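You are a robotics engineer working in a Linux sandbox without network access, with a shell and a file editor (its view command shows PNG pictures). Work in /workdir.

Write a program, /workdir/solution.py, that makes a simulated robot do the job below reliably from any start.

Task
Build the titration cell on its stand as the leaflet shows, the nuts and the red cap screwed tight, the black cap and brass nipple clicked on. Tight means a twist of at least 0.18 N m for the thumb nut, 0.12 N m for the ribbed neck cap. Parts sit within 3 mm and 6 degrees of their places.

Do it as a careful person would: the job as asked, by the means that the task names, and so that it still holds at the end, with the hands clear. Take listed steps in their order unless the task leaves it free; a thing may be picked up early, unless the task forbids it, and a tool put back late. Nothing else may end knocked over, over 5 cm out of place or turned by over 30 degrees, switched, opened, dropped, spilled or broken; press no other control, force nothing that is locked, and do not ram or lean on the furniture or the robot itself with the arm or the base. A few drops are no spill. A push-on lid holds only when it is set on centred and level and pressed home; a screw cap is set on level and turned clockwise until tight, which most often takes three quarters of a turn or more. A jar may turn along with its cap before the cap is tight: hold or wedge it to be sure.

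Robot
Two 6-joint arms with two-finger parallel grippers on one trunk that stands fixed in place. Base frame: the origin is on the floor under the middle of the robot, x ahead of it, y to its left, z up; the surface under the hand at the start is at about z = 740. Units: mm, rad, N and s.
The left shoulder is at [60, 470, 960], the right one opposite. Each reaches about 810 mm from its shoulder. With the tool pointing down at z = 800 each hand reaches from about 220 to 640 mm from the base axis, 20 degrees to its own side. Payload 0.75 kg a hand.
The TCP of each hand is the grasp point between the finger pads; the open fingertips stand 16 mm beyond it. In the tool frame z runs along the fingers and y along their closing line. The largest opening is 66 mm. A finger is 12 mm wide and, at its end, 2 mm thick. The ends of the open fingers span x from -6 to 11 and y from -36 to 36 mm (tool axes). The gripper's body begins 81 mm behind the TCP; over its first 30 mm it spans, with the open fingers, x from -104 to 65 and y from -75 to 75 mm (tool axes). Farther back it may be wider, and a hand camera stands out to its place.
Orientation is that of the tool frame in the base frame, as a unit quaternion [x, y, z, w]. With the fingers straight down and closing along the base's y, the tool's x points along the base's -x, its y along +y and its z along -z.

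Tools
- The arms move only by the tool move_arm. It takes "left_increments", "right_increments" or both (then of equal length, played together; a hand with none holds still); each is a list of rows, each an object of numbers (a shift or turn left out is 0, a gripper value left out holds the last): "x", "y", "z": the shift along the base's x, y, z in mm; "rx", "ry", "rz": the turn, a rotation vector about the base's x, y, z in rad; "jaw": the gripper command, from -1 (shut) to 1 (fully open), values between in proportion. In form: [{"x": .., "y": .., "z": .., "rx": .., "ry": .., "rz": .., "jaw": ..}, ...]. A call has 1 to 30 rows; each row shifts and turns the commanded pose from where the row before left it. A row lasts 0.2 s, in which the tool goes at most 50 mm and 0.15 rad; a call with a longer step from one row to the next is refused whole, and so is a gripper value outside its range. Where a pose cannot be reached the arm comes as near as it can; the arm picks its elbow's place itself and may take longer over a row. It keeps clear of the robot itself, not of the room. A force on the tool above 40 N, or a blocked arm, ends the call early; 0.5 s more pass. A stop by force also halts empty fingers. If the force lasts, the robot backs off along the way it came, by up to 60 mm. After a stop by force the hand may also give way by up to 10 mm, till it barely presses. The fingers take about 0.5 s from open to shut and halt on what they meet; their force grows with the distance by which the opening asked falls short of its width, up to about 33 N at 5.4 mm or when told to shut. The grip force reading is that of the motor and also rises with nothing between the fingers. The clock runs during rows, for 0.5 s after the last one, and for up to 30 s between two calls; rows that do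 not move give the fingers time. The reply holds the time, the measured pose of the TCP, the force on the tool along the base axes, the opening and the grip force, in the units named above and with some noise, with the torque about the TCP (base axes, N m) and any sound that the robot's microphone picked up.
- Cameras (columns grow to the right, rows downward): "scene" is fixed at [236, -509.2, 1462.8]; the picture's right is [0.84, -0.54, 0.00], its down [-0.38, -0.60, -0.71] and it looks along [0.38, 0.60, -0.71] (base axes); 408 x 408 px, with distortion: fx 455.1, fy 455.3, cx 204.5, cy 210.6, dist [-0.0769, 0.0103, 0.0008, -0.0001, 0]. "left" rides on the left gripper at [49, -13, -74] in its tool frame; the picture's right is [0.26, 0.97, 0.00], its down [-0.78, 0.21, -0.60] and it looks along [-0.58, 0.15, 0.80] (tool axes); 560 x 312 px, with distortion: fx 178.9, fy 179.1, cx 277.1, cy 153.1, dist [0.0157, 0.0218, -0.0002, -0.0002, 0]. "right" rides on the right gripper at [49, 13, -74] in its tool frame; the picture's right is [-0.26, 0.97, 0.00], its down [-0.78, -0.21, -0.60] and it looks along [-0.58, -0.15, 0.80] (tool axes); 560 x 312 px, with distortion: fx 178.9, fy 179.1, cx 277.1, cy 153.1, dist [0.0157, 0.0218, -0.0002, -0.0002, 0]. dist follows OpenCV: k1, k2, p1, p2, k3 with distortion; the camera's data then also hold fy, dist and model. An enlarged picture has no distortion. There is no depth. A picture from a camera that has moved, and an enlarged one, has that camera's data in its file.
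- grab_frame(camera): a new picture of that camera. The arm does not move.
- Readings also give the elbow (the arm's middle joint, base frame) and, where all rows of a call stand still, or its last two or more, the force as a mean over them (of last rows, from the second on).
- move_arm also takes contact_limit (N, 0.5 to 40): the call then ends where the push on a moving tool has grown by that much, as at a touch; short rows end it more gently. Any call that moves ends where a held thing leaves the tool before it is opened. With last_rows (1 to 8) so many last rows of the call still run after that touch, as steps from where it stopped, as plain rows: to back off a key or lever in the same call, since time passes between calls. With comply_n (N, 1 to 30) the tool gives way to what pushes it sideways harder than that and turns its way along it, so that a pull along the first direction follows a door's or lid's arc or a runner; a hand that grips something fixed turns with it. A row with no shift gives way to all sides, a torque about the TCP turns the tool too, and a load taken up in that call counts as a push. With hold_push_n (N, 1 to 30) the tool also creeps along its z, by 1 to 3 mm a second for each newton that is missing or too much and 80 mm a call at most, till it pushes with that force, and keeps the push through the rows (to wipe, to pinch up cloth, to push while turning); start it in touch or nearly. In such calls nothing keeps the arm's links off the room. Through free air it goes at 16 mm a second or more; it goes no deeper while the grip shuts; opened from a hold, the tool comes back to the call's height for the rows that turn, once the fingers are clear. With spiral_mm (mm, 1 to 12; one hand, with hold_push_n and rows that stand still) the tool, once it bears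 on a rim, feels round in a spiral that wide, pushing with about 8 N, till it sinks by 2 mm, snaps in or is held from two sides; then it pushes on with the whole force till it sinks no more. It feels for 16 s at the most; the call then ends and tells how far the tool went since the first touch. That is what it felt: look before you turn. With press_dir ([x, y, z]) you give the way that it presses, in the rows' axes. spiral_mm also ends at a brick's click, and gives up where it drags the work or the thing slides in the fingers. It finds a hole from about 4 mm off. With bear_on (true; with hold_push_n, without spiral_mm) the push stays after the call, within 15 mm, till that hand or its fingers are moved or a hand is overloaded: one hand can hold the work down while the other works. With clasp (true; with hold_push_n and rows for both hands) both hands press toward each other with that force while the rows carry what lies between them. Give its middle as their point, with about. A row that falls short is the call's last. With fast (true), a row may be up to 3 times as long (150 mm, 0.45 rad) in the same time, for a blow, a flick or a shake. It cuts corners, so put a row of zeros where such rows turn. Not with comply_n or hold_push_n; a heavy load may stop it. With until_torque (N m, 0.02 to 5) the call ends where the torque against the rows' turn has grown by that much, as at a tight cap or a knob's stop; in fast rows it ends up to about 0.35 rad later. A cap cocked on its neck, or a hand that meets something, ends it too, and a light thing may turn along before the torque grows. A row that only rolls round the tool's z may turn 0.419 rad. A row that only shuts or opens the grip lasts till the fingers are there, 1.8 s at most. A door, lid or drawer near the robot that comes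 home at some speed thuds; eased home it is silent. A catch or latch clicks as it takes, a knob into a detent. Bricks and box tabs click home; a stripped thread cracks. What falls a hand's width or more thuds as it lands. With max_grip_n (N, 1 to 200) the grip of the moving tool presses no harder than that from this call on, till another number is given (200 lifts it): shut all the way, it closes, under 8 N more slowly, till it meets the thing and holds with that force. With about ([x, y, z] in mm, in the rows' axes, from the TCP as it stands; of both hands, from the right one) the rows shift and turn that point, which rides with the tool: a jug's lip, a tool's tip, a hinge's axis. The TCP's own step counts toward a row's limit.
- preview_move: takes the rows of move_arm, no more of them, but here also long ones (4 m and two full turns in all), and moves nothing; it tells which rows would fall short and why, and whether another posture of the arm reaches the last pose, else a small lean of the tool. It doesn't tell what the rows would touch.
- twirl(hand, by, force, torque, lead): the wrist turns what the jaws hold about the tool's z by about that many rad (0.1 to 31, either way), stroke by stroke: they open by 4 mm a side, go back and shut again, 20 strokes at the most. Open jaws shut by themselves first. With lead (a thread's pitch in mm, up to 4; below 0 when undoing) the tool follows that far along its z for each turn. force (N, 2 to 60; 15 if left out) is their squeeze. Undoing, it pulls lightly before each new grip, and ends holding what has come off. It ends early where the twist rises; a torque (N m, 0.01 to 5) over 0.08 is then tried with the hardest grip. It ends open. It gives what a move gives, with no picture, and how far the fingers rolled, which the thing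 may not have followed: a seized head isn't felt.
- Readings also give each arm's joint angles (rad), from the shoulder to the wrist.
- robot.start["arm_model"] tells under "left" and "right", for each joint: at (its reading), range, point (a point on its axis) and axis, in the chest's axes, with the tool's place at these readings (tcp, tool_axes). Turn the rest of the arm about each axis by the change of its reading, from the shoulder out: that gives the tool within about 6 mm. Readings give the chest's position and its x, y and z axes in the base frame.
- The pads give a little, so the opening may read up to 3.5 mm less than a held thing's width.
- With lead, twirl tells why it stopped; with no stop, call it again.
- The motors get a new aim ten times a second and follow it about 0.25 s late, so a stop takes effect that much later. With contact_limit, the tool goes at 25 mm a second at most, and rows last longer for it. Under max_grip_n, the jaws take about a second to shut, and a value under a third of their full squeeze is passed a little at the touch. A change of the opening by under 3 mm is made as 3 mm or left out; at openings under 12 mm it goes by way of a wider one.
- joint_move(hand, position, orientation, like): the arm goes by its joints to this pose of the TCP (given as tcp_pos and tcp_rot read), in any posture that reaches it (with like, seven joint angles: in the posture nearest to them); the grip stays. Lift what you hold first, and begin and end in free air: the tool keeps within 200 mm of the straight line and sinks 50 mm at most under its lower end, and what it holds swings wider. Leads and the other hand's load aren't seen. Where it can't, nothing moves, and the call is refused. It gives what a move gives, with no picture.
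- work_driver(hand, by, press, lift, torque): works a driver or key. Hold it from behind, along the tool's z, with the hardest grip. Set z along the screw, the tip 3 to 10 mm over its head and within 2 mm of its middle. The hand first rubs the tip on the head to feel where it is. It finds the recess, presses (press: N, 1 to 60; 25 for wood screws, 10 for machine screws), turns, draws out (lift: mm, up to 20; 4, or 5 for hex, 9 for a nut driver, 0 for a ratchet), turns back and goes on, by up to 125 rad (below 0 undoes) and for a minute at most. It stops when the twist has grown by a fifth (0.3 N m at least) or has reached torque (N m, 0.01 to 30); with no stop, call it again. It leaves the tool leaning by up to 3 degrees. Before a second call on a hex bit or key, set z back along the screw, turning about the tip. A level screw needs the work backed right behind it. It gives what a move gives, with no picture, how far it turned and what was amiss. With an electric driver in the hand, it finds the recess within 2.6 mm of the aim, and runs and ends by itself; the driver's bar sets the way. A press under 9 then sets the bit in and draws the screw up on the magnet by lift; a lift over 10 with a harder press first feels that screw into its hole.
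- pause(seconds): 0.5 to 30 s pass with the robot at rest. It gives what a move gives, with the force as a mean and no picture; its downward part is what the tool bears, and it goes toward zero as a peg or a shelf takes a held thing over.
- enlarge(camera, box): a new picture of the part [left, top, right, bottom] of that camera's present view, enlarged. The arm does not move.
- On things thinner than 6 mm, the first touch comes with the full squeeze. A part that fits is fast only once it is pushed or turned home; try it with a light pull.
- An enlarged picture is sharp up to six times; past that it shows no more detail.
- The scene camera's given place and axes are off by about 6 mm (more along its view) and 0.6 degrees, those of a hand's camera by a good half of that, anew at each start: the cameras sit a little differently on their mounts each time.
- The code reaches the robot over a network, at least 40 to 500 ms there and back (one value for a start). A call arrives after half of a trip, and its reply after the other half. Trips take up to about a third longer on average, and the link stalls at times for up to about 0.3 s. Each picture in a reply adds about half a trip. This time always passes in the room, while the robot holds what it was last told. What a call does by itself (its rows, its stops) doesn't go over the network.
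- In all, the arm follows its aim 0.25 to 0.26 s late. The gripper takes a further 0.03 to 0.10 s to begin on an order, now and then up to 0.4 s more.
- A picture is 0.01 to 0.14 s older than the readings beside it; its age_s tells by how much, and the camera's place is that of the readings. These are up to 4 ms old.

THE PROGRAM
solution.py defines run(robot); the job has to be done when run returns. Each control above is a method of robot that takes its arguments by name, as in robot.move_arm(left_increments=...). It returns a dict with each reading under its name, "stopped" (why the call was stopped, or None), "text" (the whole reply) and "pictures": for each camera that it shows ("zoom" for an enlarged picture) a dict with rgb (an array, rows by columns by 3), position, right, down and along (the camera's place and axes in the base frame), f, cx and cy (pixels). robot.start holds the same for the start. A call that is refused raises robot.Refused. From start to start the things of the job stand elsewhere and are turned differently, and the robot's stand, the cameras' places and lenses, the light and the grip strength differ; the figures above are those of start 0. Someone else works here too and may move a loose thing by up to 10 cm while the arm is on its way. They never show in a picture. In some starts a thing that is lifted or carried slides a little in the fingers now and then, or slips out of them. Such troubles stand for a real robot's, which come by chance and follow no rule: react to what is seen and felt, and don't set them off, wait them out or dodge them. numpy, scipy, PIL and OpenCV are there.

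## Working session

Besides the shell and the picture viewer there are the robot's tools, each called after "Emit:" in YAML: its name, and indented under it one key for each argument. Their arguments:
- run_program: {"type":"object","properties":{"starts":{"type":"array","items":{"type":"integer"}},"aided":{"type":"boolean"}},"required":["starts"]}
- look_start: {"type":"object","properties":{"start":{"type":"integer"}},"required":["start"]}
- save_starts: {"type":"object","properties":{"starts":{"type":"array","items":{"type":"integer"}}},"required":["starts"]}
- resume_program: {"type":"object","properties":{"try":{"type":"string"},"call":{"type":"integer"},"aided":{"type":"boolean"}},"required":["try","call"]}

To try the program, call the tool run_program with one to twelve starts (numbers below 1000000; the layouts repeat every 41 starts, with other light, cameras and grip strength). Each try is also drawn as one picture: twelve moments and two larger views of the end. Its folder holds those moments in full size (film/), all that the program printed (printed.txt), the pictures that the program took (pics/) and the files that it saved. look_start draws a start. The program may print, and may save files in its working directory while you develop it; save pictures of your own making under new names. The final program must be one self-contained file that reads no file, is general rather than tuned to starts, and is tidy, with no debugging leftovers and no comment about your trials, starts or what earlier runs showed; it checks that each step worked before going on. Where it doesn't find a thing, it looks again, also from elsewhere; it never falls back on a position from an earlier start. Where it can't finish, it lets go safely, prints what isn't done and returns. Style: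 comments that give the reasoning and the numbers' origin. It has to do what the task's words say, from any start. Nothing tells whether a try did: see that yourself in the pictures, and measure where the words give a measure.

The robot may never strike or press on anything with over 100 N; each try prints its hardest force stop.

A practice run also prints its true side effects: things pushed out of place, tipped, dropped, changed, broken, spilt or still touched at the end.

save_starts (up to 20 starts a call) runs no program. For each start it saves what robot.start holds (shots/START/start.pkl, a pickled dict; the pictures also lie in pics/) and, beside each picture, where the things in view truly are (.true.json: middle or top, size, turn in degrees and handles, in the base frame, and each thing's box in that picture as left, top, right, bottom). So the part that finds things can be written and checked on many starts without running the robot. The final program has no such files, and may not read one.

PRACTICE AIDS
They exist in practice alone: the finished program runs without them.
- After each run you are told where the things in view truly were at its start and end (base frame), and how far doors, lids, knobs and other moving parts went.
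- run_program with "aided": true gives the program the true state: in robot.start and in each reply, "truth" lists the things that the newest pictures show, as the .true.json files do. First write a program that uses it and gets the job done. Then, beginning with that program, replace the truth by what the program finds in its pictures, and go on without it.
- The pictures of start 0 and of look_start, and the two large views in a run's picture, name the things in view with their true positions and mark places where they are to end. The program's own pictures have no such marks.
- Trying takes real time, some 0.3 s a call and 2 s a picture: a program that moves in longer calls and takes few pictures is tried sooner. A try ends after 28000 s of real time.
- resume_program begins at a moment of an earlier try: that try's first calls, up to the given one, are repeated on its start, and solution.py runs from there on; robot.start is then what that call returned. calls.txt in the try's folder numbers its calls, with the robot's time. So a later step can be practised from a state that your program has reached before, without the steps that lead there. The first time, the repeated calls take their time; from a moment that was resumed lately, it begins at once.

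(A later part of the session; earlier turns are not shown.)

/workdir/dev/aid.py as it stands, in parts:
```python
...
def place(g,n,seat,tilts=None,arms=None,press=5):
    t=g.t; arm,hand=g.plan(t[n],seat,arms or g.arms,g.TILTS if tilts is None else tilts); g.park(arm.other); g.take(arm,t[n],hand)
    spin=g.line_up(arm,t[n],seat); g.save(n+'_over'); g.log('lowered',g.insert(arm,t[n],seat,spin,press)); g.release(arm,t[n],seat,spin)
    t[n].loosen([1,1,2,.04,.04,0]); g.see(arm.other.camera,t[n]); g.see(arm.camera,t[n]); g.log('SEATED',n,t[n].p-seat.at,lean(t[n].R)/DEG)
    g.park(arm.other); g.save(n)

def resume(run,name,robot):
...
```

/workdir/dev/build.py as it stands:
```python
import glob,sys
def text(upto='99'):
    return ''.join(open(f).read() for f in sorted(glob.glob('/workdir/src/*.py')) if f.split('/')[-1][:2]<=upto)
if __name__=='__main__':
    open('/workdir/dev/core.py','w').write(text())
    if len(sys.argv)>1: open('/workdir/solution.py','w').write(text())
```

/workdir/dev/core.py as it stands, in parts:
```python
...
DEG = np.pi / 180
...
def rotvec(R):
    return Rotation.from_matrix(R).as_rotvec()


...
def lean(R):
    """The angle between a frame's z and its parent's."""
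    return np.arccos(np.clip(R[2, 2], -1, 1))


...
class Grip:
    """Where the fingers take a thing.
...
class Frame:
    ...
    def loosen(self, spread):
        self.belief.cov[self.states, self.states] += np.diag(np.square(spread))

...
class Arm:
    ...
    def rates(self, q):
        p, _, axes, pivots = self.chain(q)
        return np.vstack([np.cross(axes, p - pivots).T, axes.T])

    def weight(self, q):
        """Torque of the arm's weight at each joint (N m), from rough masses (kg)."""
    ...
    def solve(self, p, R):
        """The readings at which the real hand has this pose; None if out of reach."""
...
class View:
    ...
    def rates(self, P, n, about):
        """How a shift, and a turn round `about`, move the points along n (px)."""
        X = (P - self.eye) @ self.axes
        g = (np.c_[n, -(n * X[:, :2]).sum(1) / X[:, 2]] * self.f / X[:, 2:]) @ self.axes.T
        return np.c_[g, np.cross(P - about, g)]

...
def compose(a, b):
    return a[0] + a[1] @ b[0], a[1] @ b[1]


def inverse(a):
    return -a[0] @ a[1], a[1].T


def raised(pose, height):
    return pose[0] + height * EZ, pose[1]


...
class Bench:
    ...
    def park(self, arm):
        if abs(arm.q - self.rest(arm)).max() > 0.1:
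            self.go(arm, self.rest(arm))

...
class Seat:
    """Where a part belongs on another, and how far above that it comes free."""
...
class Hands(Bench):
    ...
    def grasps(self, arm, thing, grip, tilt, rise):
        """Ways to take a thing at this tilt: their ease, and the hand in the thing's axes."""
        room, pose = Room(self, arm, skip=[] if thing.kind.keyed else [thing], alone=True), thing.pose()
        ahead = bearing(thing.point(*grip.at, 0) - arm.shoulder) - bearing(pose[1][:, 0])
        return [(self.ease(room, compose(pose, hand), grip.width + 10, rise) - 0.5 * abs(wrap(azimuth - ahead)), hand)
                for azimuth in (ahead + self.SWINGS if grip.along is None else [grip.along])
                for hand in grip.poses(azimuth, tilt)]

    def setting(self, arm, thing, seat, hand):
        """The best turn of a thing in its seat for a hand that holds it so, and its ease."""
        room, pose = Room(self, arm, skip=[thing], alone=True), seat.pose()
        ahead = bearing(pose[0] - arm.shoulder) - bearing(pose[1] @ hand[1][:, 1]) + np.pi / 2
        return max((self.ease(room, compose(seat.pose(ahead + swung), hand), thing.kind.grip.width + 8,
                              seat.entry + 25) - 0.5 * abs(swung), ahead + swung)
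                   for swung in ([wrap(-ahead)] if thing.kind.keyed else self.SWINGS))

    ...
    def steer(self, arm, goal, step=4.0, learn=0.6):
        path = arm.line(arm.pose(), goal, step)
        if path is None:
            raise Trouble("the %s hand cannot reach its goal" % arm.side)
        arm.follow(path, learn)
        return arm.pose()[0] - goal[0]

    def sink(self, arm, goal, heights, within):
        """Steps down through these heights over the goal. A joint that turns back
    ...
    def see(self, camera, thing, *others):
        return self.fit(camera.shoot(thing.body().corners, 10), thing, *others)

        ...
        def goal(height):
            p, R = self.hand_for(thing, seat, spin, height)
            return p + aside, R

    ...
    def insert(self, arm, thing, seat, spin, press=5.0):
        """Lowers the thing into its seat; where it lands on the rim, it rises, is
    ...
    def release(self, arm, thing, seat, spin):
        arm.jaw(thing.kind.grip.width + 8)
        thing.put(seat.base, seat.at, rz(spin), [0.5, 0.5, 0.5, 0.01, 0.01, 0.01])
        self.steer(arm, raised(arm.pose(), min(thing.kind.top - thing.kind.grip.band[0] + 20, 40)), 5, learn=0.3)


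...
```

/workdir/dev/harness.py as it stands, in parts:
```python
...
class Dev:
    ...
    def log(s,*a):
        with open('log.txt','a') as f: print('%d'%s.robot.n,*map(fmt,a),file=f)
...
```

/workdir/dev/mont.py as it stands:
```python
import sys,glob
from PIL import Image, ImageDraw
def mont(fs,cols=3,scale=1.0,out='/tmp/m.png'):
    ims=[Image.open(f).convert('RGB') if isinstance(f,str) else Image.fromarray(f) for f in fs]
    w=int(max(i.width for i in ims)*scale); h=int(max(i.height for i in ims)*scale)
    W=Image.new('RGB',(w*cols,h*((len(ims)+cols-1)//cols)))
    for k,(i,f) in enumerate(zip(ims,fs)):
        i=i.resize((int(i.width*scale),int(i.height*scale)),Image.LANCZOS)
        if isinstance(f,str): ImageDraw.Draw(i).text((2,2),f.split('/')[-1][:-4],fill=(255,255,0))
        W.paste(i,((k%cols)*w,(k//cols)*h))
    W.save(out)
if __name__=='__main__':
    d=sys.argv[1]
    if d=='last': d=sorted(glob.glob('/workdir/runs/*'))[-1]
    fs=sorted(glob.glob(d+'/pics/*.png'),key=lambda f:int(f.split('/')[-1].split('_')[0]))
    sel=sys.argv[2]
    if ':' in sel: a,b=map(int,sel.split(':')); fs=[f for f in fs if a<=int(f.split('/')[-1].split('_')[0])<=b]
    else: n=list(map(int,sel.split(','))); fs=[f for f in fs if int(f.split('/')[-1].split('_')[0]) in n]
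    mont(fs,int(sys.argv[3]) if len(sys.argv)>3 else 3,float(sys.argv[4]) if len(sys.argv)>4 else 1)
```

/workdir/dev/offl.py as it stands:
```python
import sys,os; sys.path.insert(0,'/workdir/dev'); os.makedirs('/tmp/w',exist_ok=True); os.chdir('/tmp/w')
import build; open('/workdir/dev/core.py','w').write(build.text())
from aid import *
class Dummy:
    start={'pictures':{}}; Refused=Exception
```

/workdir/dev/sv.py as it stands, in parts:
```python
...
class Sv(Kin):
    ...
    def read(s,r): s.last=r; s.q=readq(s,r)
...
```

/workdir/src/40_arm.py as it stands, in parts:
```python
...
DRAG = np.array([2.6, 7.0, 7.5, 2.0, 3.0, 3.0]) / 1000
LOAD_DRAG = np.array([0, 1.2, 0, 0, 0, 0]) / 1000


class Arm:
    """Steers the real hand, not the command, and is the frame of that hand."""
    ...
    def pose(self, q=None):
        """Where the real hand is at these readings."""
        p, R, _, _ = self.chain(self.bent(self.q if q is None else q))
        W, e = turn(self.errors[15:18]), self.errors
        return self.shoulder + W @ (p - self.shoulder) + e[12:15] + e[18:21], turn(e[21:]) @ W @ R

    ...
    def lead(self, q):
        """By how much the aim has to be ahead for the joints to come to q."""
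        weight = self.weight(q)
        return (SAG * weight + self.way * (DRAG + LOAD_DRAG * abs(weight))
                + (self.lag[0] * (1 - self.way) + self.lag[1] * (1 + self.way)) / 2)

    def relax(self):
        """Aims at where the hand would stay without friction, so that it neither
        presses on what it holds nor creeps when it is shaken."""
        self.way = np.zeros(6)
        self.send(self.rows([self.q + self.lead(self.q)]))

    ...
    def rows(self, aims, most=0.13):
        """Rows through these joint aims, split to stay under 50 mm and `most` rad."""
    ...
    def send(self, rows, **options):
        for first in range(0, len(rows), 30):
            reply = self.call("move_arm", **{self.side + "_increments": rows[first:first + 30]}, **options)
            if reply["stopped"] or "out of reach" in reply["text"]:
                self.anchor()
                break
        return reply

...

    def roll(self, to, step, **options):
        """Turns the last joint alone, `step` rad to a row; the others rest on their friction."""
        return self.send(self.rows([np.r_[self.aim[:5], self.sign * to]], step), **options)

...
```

View /tmp/m.png

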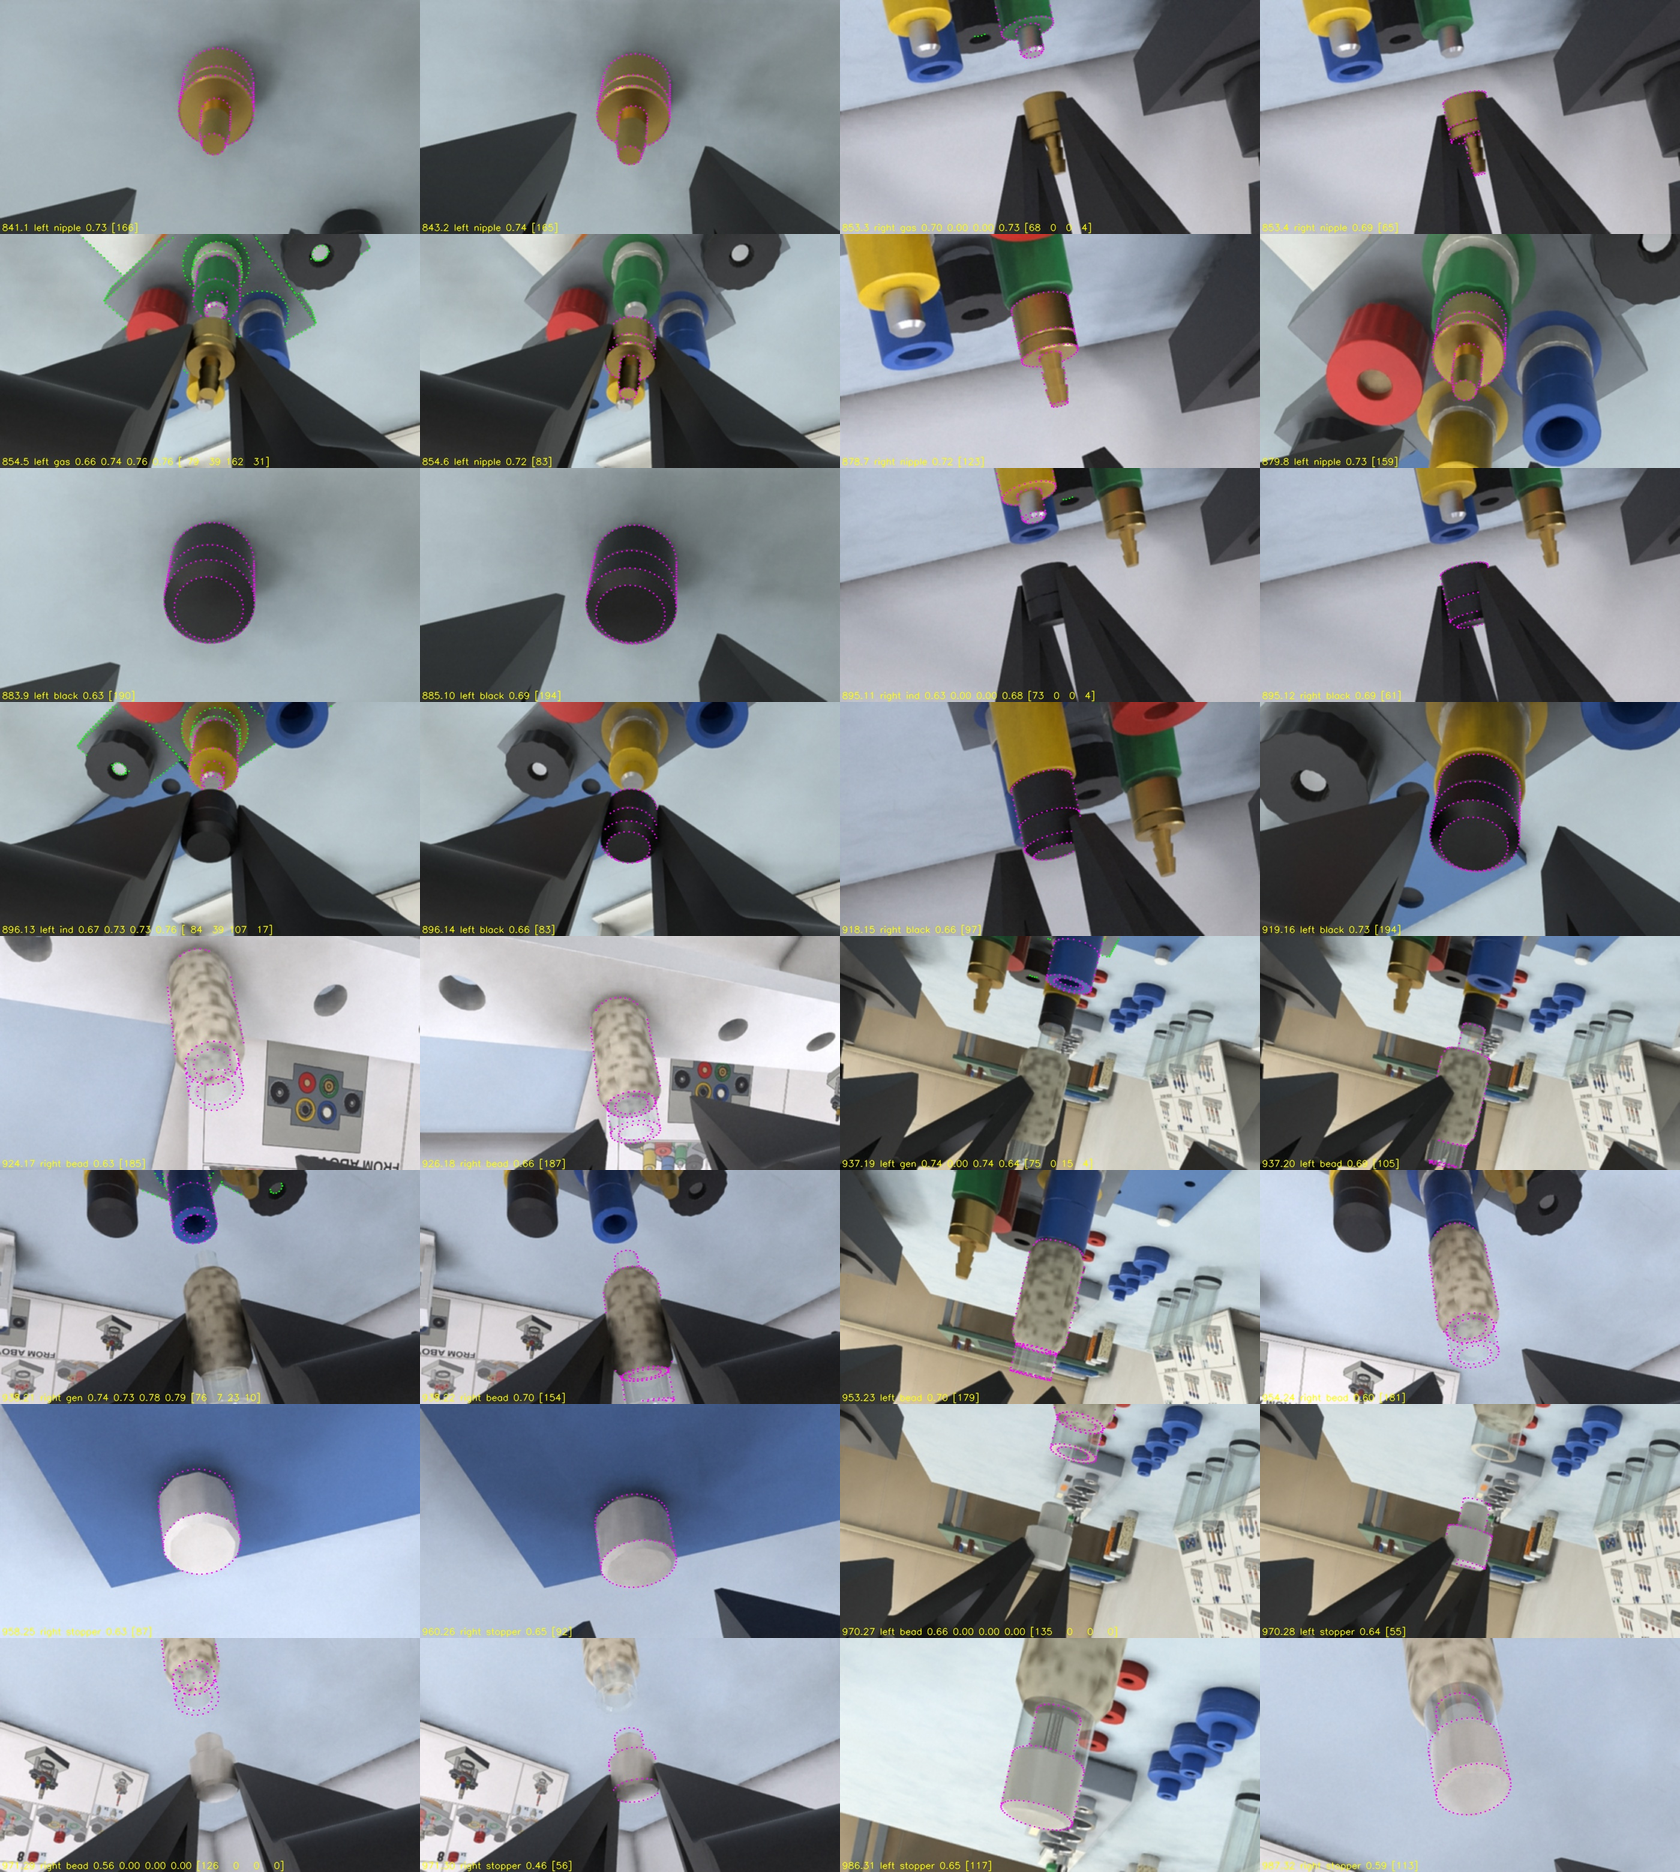

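```bash
cd /workdir && cat > /tmp/k.py <<'E'
import sys; sys.path.insert(0,'/workdir/dev')
from offl import *
import glob
g=resume('031','gas',Dummy())
D=np.loadtxt('/workdir/runs/033_start0/loads.txt')
np.set_printoptions(precision=2,linewidth=200)
a=g.left
for r in D[D[:,0]==-1][14:36]:
    print((r[1:7]-r[7:13])*1000,'tau',a.rates(r[7:13]).T@np.r_[r[13:16]/1000,r[16:19]],'F',r[13:19])
print(r[7:13],a.weight(r[7:13]))
E
python3 /tmp/k.py; ls runs/033_start0/pics | head -40 | tr '\n' ' '
```

```text
[ 3.46 -7.1   5.64 -4.13 -8.49  5.98] tau [-0.38 -0.94 -0.39 -0.09  0.19  0.01] F [0.2  1.   2.2  0.08 0.11 0.  ]
[ 1.96 -6.11  2.52 -1.99 -7.55  5.02] tau [ 0.49 -0.59 -0.48  0.16 -0.02 -0.03] F [-0.4  -1.    1.4   0.1   0.08 -0.03]
[ 1.96 -5.26  2.06 -2.01 -6.31  5.06] tau [-0.33 -0.8  -0.37 -0.08  0.14  0.01] F [0.3  0.7  1.9  0.08 0.11 0.  ]
[ 2.08 -3.79  2.01 -1.99 -5.28  5.1 ] tau [-0.16 -2.37 -1.99 -0.01 -0.45  0.01] F [ 1.4  -1.3   4.8   0.05  0.08  0.  ]
[ 1.97 -1.52  4.61 -2.07 -7.3   5.13] tau [ 0.44 -4.13 -2.49  0.23 -0.03 -0.  ] F [-0.9  -0.2   8.7   0.11  0.17 -0.02]
[  1.54   0.7    7.81  -2.24 -11.27   5.16] tau [-0.53 -4.67 -2.97 -0.12 -0.19  0.  ] F [ 0.9   0.6   9.7   0.1   0.14 -0.01]
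[ 1.28  2.97  9.7  -2.35 -9.68  5.19] tau [-0.11 -7.23 -4.94  0.07 -0.59  0.01] F [ 1.   -0.9  14.8   0.12  0.18 -0.01]
[ 1.36  9.97  3.2  -2.34  1.78  5.23] tau [ 0.25 -7.82 -5.41  0.12 -0.73 -0.03] F [ 0.6  -1.5  15.9   0.15  0.11 -0.03]
[ 0.3  12.41  6.35 -0.05 -2.11  3.27] tau [-0.61 -7.03 -4.27 -0.12 -0.38  0.02] F [ 0.2   1.7  14.   -0.09 -0.01  0.01]
[ 0.06 15.11  8.01 -0.15 -2.68  3.3 ] tau [ 0.27 -7.28 -3.79  0.14  0.11  0.01] F [-2.6   2.5  14.8  -0.01  0.    0.01]
[-0.17 16.96  8.47 -0.25 -0.98  3.34] tau [ 0.45 -8.83 -6.06  0.21 -0.85 -0.01] F [ 0.2  -1.7  17.8   0.12  0.1  -0.01]
[-1.18 21.07  7.59  1.06  0.42  1.37] tau [ 0.09 -8.44 -5.56  0.03 -0.64  0.01] F [ 0.1  -0.5  17.1   0.16  0.04  0.02]
[-4.19 24.77  7.18  0.2   1.27 -0.59] tau [ 0.36 -8.7  -4.87  0.15 -0.18 -0.01] F [-2.4   2.   17.5  -0.02 -0.04 -0.01]
[-3.15 27.41  8.75 -2.15 -0.08  3.44] tau [ 0.46 -9.02 -5.21  0.26 -0.26  0.03] F [-2.3   1.4  18.2   0.    0.03  0.03]
[-2.81 31.41  8.27 -4.48 -0.16 -0.52] tau [ 0.6  -9.12 -5.39  0.36 -0.28  0.02] F [-2.1   0.8  18.6   0.05  0.18 -0.01]
[-2.06 34.16  9.61 -6.25  0.68  3.51] tau [  0.33 -10.81  -6.21   0.22  -0.17   0.02] F [-2.3   1.9  22.2   0.17  0.17  0.01]
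[-1.78 36.64 12.3  -6.18 -2.04  1.55] tau [  0.7  -11.08  -5.67   0.31   0.23   0.01] F [-4.6   3.7  22.7   0.1   0.07  0.01]
[-0.75 34.53 12.48 -7.5  -1.88  1.55] tau [  0.12 -10.84  -6.01   0.38  -0.03   0.05] F [-2.4   2.8  22.3   0.01  0.37 -0.02]
[ -2.16 -50.49  -4.07   1.53  -5.55  -0.46] tau [ 0.    0.66  0.21 -0.   -0.18 -0.02] F [ 0.5  -0.6  -1.5  -0.08 -0.05 -0.02]
[ -2.23 -44.04 -12.83  -0.52   1.23   0.66] tau [-0.36  0.7   0.26 -0.14 -0.16 -0.04] F [ 1.1  -0.1  -1.5  -0.08 -0.03 -0.05]
[-3.05 -5.59  4.05 -0.9  -6.9   4.61] tau [ 0.48 -0.76 -0.64  0.16 -0.14  0.01] F [ 0.7  -1.2   1.3   0.03  0.1   0.01]
[-1.08 -5.5   0.9  -2.   -3.82  5.53] tau [ 0.12 -1.06 -0.91 -0.   -0.23 -0.01] F [ 1.4  -0.7   1.7   0.09  0.11  0.  ]
[ 0.32  0.76  1.37  0.02  0.84 -0.02] [-0.   11.73  4.61 -0.01  0.12  0.  ]
1000_zoom.json 1000_zoom.png 1011_zoom.json 1011_zoom.png 1012_zoom.json 1012_zoom.png 1027_zoom.json 1027_zoom.png 1028_zoom.json 1028_zoom.png 1032_zoom.json 1032_zoom.png 1034_zoom.json 1034_zoom.png 1044_zoom.json 1044_zoom.png 1045_zoom.json 1045_zoom.png 1061_zoom.json 1061_zoom.png 1062_zoom.json 1062_zoom.png 913_zoom.json 913_zoom.png 915_zoom.json 915_zoom.png 925_zoom.json 925_zoom.png 926_zoom.json 926_zoom.png 951_zoom.json 951_zoom.png 952_zoom.json 952_zoom.png 956_zoom.json 956_zoom.png 958_zoom.json 958_zoom.png 968_zoom.json 968_zoom.png 
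```

```bash
cd /workdir && python3 - <<'E'
p='src/40_arm.py'; s=open(p).read()
s=s.replace('''LOAD_DRAG = np.array([0, 1.2, 0, 0, 0, 0]) / 1000
''','''LOAD_DRAG = np.array([0, 1.2, 0, 0, 0, 0]) / 1000
# The joints' stiffness (N m per rad), from their lag while the hand presses.
STIFFNESS = np.array([180, 250, 550, 25, 40, 19])
''')
s=s.replace('''    def roll(self''','''    def bear(self, q, force):
        """Pushes straight down from q. A goal beyond what the hand touches would
        not do: the shoulder stays behind, the wrist goes on, and the push is askew."""
        return self.send(self.rows([q + self.lead(q) - force * self.rates(q)[2] / 1000 / STIFFNESS]))

    def roll(self''')
open(p,'w').write(s)
E
python3 dev/build.py
cat > solution.py <<'E'
import sys; sys.path.insert(0,'/workdir/dev')
from aid import *
def run(robot):
    g=resume('033','nipple_over',robot); t=g.t; arm=g.left; n=t['nipple']; seat=Seat(t['gas'],(0,0,19.7),8)
    spin=g.setting(arm,n,seat,inverse((n.p,n.R)))[1]
    h=g.insert(arm,n,seat,spin,4); q=arm.q.copy(); p0=arm.pose()
    for F in range(4,50,3):
        r=arm.bear(q,F); g.log('bear',F,arm.pose()[0]-p0[0],rotvec(arm.pose()[1]@p0[1].T)/DEG,arm.force,(arm.aim-arm.q)*1000)
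        if 'snap' in r['text'] or arm.force[2]>33 or r['stopped']: break
    g.see(arm.other.camera,n); arm.relax()
    g.release(arm,n,seat,spin); n.loosen([1,1,2,.04,.04,0]); g.see(arm.other.camera,n); g.see(arm.camera,n); g.log('SEATED',n.p-seat.at,lean(n.R)/DEG)
E
```

```text
(no output)
```

Emit:
resume_program:
  try: "runs/033_start0"
  call: 854

```text
start 0: the program ran to its end; ended at 1451 s after 28 calls; force stops 0; side effects: none; picture: runs/034_start0/film.png
truly, at the start (base frame, mm): cell stand middle [466.0, 80.0, 813.0], turned -92.0 degrees; cell cup middle [625.0, 138.0, 777.0], turned -81.0 degrees; cell gasket middle [417.0, 219.0, 745.0], turned -93.0 degrees; cell head middle [359.0, 355.0, 754.0], turned -86.0 degrees; spacer middle [514.0, -58.0, 784.0], turned -90.0 degrees; spacer middle [514.0, -113.0, 784.0], turned -90.0 degrees; small stir bar middle [514.0, -168.0, 756.0], turned -90.0 degrees; joint sleeve middle [459.0, -58.0, 754.0], turned -90.0 degrees; joint sleeve middle [459.0, -113.0, 754.0], turned -90.0 degrees; joint sleeve middle [459.0, -168.0, 754.0], turned -90.0 degrees; septum plug middle [459.0, -223.0, 751.0], turned -90.0 degrees; generator electrode middle [653.0, -80.0, 806.0], turned -90.0 degrees; indicator electrode middle [653.0, -180.0, 810.0], turned -90.0 degrees; gas inlet middle [653.0, -30.0, 807.0], turned -90.0 degrees; bead tube middle [653.0, -130.0, 848.0], turned -90.0 degrees; vent stopper middle [514.0, -223.0, 754.0], turned -90.0 degrees
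truly, at the end (base frame, mm): cell stand middle [378.0, 57.0, 813.0], turned -88.0 degrees; cell cup middle [378.0, 57.0, 817.0], turned -110.0 degrees; cell gasket middle [379.0, 57.0, 854.0], turned -111.0 degrees; cell head middle [378.0, 57.0, 873.0], turned -88.0 degrees; spacer middle [376.0, 112.0, 820.0], turned -60.0 degrees; spacer middle [379.0, 2.0, 820.0], turned -74.0 degrees; joint sleeve middle [361.0, 74.0, 872.0], turned -73.0 degrees; joint sleeve middle [396.0, 42.0, 872.0], turned -113.0 degrees; joint sleeve middle [395.0, 75.0, 872.0], turned -133.0 degrees; septum plug middle [362.0, 40.0, 886.0], turned -63.0 degrees; generator electrode middle [395.0, 75.0, 859.0], turned -65.0 degrees; indicator electrode middle [396.0, 42.0, 862.0], turned -84.0 degrees; gas inlet middle [361.0, 73.0, 859.0], turned -108.0 degrees; bead tube middle [653.0, -130.0, 848.0], turned -90.0 degrees; vent stopper middle [509.0, -226.0, 754.0], turned -90.0 degrees; thumb nut middle [380.0, 2.0, 881.0], turned -179.0 degrees
```

```bash
cd /workdir && d=$(ls -d runs/* | tail -1); cut -c1-150 $d/log.txt | grep -v ' sink '; cat $d/printed.txt; python3 dev/mont.py last 0:9999 3 1
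```

```text
858    lower 9.5 8.4 [ 0.4  0.1 -1.1] [-1.9  3.1 -0.3]
859    lower 6.4 7.4 [ 0.4 -0.2  1.1] [ 3.6 -4.8 -0.2]
860    lower 4.4 4.4 [-0.7 -0.1  0. ] [-1.   0.2  1.1]
861    lower 2.4 2.4 [-0.9  0.2  0.1] [ 0.1 -0.8  1.5]
862    lower 0.4 1.9 [-0.4 -0.2  1.6] [ 0.3 -1.3  3.3]
863    lower -1.6 2.1 [-0.3 -1.   3.7] [ 0.6 -0.8  8.9]
864 bear 4 [ 0.  -0.1 -0.2] [-0.1 -0.   0. ] [ 0.2  0.  10.6] [-1.   4.4 -0.6 -1.3  4.6  2.2]
865 bear 7 [-0.2  0.2 -0.1] [-0.   0.1  0. ] [-0.3  0.9  7.9] [-1.  10.6  1.3 -1.7  5.2  2.2]
866 bear 10 [-0.2  0.4 -0.2] [0.1 0.1 0. ] [-0.2  0.  10.8] [-0.9 15.9  4.2 -2.   5.4  2.2]
867 bear 13 [-0.1  0.8 -0.4] [ 0.1  0.2 -0.1] [-0.9  0.  14.2] [ 0.5 21.5  6.2 -4.5  6.3  6.2]
868 bear 16 [-0.3  1.1 -0.6] [ 0.3  0.4 -0.1] [-2.1  1.  14.9] [ 0.7 26.4  9.1 -4.8  5.5  6.2]
869 bear 19 [-0.2  1.1 -0.7] [ 0.3  0.4 -0.1] [ 1.2 -2.8 18.4] [ 0.8 32.2 10.9 -5.1  8.2  6.2]
870 bear 22 [-0.6  1.4 -2.5] [ 0.6  0.3 -0. ] [ 0.8 -2.4 18.3] [-1.3 35.3 11.5 -0.4 10.7  2.2]
871 bear 25 [-0.7  1.5 -3.7] [ 0.8  0.4 -0.1] [ 1.3 -2.6 23.7] [-1.6 38.4 14.  -0.1 12.1  2.2]
872 bear 28 [-1.   1.7 -3.9] [ 0.9  0.5 -0.1] [ 1.4 -3.9 28.4] [-1.8 44.1 15.8 -0.5 12.8  2.2]
873 bear 31 [-1.1  1.8 -3.9] [ 0.9  0.5 -0.1] [ 1.6 -3.  29.4] [-1.8 50.2 17.3 -0.9 15.1  2.2]
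874 bear 34 [-1.1  1.9 -3.9] [ 0.9  0.5 -0.1] [ 1.1 -2.5 28.9] [-1.8 55.9 19.6 -1.2 16.5  2.2]
875 bear 37 [-1.7  2.3 -4.2] [ 1.1  0.6 -0.2] [-0.5 -0.5 23.8] [-2.1 61.4 21.7 -1.7 15.4  4.2]
876 bear 40 [-1.7  2.3 -4.3] [ 1.   0.8 -0.3] [ 1.7 -3.  33.7] [-0.9 67.  23.7 -5.3 17.5  8.2]
877.1 right nipple 0.34 [59] d [-0.1  0.2  0.2] [-0.2 -0.3 -0. ] 0.09s
881.2 right nipple 0.71 [123] d [-0.9 -0.3  1.7] [0.7 0.4 0. ] 0.08s
882.3 left nipple 0.72 [165] d [ 0.  -0.8  0.1] [-0.7 -0.2 -0. ] 0.10s
882 SEATED [ 0.9 -0.9  1.8] 0.18
```

View /tmp/m.png

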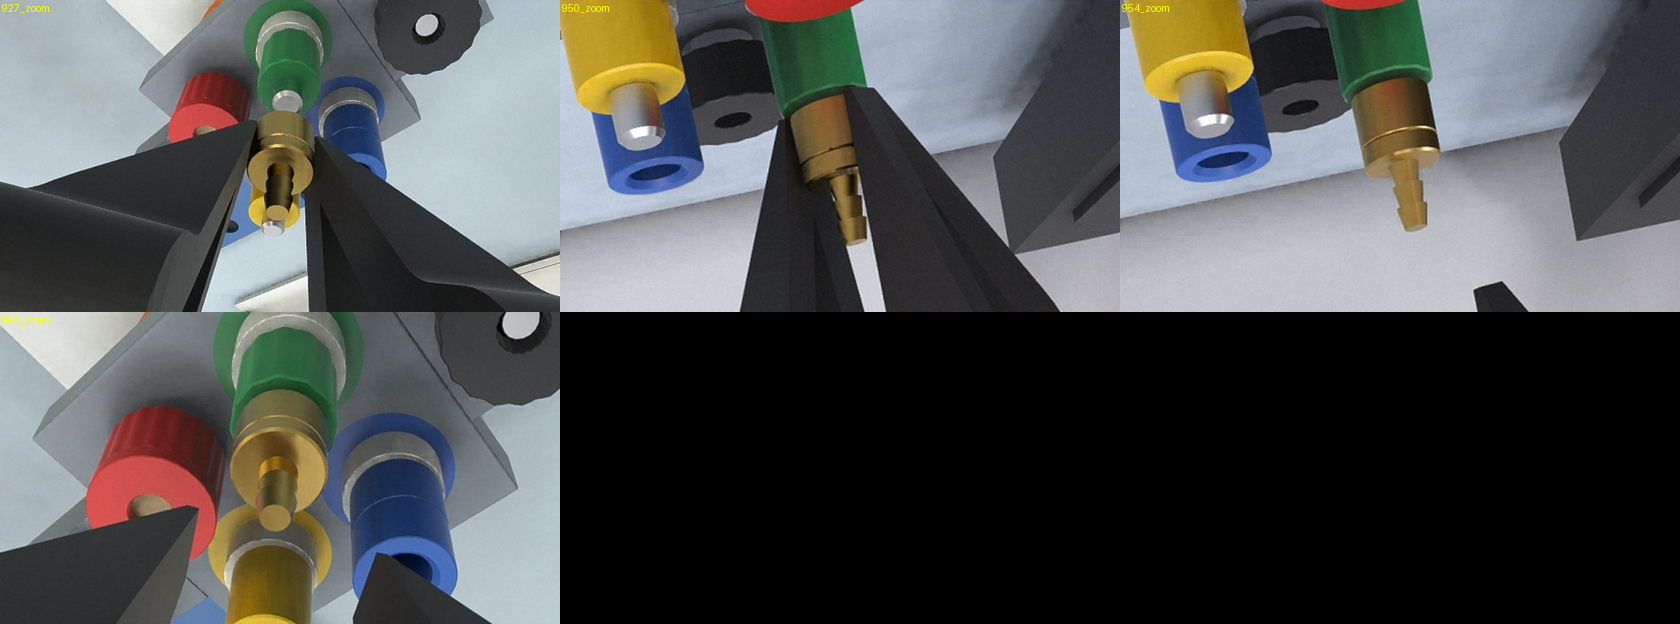

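```bash
cd /workdir && cat > solution.py <<'E'
import sys; sys.path.insert(0,'/workdir/dev')
from aid import *
def click(g,n,grip):
    e,arm,hand=max(((e-8*tilt,arm,h) for arm in g.arms for tilt in g.TILTS[:4] for e,h in g.grasps(arm,n,grip,tilt,35)),key=lambda o:o[0])
    g.log('push',arm.side,e,lean(-hand[1])/DEG); g.park(arm.other)
    g.go(arm,arm.solve(*raised(compose(n.pose(),hand),30)),jaw=16); n.loosen([.5,.5,0,0,0,0]); g.see(arm.camera,n); goal=compose(n.pose(),hand)
    g.sink(arm,goal,(16,10,6,2.5),1.2); arm.jaw(0); g.log('gap',arm.gap)
    g.steer(arm,goal,learn=0); q=arm.solve(*goal)
    for F in range(2,50,4):
        r=arm.bear(q,F); g.log('bear',F,arm.pose()[0]-goal[0],rotvec(arm.pose()[1]@goal[1].T)/DEG,arm.force,arm.gap)
        if 'snap' in r['text'] or arm.force[2]>33 or r['stopped']: break
    arm.relax(); arm.jaw(16); g.steer(arm,raised(arm.pose(),30),6)
    n.loosen([1,1,2,.04,.04,0]); g.see(arm.camera,n); g.log('SEATED',n.p,lean(n.R)/DEG)
def run(robot):
    g=resume('033','nipple',robot); t=g.t
    click(g,t['nipple'],Grip((12.7,25),5.8))
    place(g,'black',Seat(t['ind'],(0,0,23.8),8),press=3)
    click(g,t['black'],Grip((17,21),6))
E
```

```text
(no output)
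```

Emit:
resume_program:
  try: "runs/033_start0"
  call: 880

```text
start 0: the program ran to its end; ended at 1553 s after 68 calls; force stops 0; side effects: none; picture: runs/035_start0/film.png
truly, at the start (base frame, mm): cell stand middle [466.0, 80.0, 813.0], turned -92.0 degrees; cell cup middle [625.0, 138.0, 777.0], turned -81.0 degrees; cell gasket middle [417.0, 219.0, 745.0], turned -93.0 degrees; cell head middle [359.0, 355.0, 754.0], turned -86.0 degrees; spacer middle [514.0, -58.0, 784.0], turned -90.0 degrees; spacer middle [514.0, -113.0, 784.0], turned -90.0 degrees; small stir bar middle [514.0, -168.0, 756.0], turned -90.0 degrees; joint sleeve middle [459.0, -58.0, 754.0], turned -90.0 degrees; joint sleeve middle [459.0, -113.0, 754.0], turned -90.0 degrees; joint sleeve middle [459.0, -168.0, 754.0], turned -90.0 degrees; septum plug middle [459.0, -223.0, 751.0], turned -90.0 degrees; generator electrode middle [653.0, -80.0, 806.0], turned -90.0 degrees; indicator electrode middle [653.0, -180.0, 810.0], turned -90.0 degrees; gas inlet middle [653.0, -30.0, 807.0], turned -90.0 degrees; bead tube middle [653.0, -130.0, 848.0], turned -90.0 degrees; vent stopper middle [514.0, -223.0, 754.0], turned -90.0 degrees
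truly, at the end (base frame, mm): cell stand middle [378.0, 57.0, 813.0], turned -88.0 degrees; cell cup middle [378.0, 56.0, 817.0], turned -110.0 degrees; cell gasket middle [378.0, 56.0, 854.0], turned -111.0 degrees; cell head middle [378.0, 57.0, 873.0], turned -88.0 degrees; spacer middle [376.0, 112.0, 820.0], turned -60.0 degrees; spacer middle [379.0, 2.0, 820.0], turned -74.0 degrees; joint sleeve middle [362.0, 73.0, 872.0], turned -73.0 degrees; joint sleeve middle [395.0, 42.0, 872.0], turned -113.0 degrees; joint sleeve middle [395.0, 75.0, 872.0], turned -133.0 degrees; generator electrode middle [395.0, 75.0, 859.0], turned -65.0 degrees; indicator electrode middle [395.0, 42.0, 862.0], turned -84.0 degrees; gas inlet middle [362.0, 73.0, 859.0], turned -107.0 degrees; bead tube middle [653.0, -130.0, 848.0], turned -90.0 degrees; vent stopper middle [509.0, -226.0, 754.0], turned -90.0 degrees; thumb nut middle [380.0, 2.0, 881.0], turned -179.0 degrees; thumb nut middle [376.0, 112.0, 881.0], turned -127.0 degrees
```

```bash
cd /workdir && d=$(ls -d runs/* | tail -1); cut -c1-150 $d/log.txt | grep -v ' sink '; cat $d/printed.txt
```

```text
880 push left 5.99 0.00
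882.1 left nipple 0.63 [175] d [ 0.4 -0.1 -0.1] [-0.2 -0.1 -0. ] 0.10s
887 gap 4.30
889 bear 2 [0.2 0.1 1.5] [ 0.  -0.1 -0.1] [ 0.7 -1.  11.3] 4.30
890 bear 6 [ 0.4 -0.1  1.3] [-0.1 -0.1 -0.1] [ 1.8 -2.6 15.3] 4.30
891 bear 10 [ 0.5 -0.1  1.3] [-0.1 -0.1 -0.1] [ 0.   0.  15.4] 4.30
892 bear 14 [ 0.7 -0.2  1.3] [-0.1 -0.1 -0.1] [ 0.  -0.3 17.6] 4.30
893 TEXT heard: snap
893 bear 18 [0.2 0.1 0.1] [-0.  -0.1 -0.2] [ 1.2 -1.3 23.4] 4.30
897.2 left nipple 0.60 [145] d [-0.   1.  -1.6] [-0.   0.6  0. ] 0.08s
897 SEATED [ 0.7 -0.1 19.7] 0.81
897 plan black 8.22 left 10.00
900.3 left black 0.64 [190] d [-0.4 -0.2  0.2] [-0.2 -0.1  0. ] 0.05s
902.4 left black 0.69 [194] d [0.2 0.  0.2] [-0.1 -0.1  0. ] 0.05s
907 grasped black 14.80 15.90 [ 0.5 -0.6 -0.2] [-0.5 -0.   1.5]
908 lifted 14.80 [-0.1 -0.5 -4. ]
912.5 right ind 0.67 0.00 0.72 0.56 [73  0  5  4] d [ 0.1 -0.2  0.6] [ 0.4  0.1 -0. ] 0.21s
912.6 right black 0.71 [60] d [ 0.6 -0.5  0.1] [-0.3  0.  -0. ] 0.05s
913.7 left ind 0.72 0.76 0.73 0.76 [ 80  43 115  16] d [-0.  -0.   0.1] [-0.1 -0.1 -0. ] 0.28s
913.8 left black 0.69 [86] d [0.3 0.1 0. ] [-0.2  0.2 -0. ] 0.06s
913 SAVED black_over call 913
917    lower 9.5 7.1 [ 0.1  0.1 -2.4] [-3.   3.3 -0.7]
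918    lower 5.1 6.5 [-0.3  0.3  1.4] [ 4.6 -6.6 -0.3]
919    lower 3.1 2.8 [-0.3  1.  -0.3] [0.7 0.3 0.8]
920    lower 0.8 2.0 [ 0.4 -0.1  1.2] [-4.2  4.6  2.2]
921    lower -1.2 1.7 [ 0.8 -0.6  2.9] [ 1.7 -1.9  9. ]
921 lowered 1.71
922 TEXT heard: snap
924.9 right black 0.68 [115] d [-0.  -0.6  0.5] [-0.5  0.7  0. ] 0.07s
925.10 left black 0.69 [190] d [-0.1  0.4  0.4] [ 0.2 -0.8  0. ] 0.08s
925 SEATED black [ 0.3 -0.1  0.5] 0.29
926 SAVED black call 926
926 push left 4.59 10.00
928.11 left black 0.66 [190] d [0.1 0.2 0.3] [ 0.1 -0.3  0. ] 0.08s
933 gap 0.00
935 bear 2 [-0.4 -0.9  0.7] [-0.1 -0.1  0. ] [-2.2  2.6  7.1] 0.00
936 bear 6 [ 0.  -1.1  0.5] [-0.3 -0.1 -0. ] [ 0.6 -1.9 16.2] 0.00
937 bear 10 [-0.  -0.8  0.3] [-0.3 -0.1 -0. ] [-1.9  0.2 16.1] 0.00
938 bear 14 [ 0.1 -0.5  0.2] [-0.2 -0.1 -0. ] [-1.   0.8 18.8] 0.00
939 bear 18 [-0.4  0.1  0.1] [-0.  0. -0.] [-1.9  1.8 19.7] 0.00
940 bear 22 [-0.7  0.6  0. ] [ 0.1  0.1 -0. ] [-1.6  0.4 24.2] 0.00
941 bear 26 [-1.   0.5  0. ] [ 0.2  0.1 -0.1] [ 2.1 -3.2 29.4] 0.00
942 bear 30 [-1.4  1.2 -0.2] [ 0.4  0.2 -0.1] [-2.9  0.1 30.8] 0.00
943 bear 34 [-1.5  1.8 -0. ] [ 0.6  0.3 -0.1] [-3.5  2.9 29.3] 0.00
944 bear 38 [-1.6  2.3 -0.1] [ 0.7  0.4 -0.1] [-2.1  1.1 35.3] 0.00
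948.12 left black 0.70 [190] d [-0.6 -0.   0.5] [-0.  -0.3 -0. ] 0.08s
948 SEATED [ 0.3 -0.3 24.7] 0.43
```

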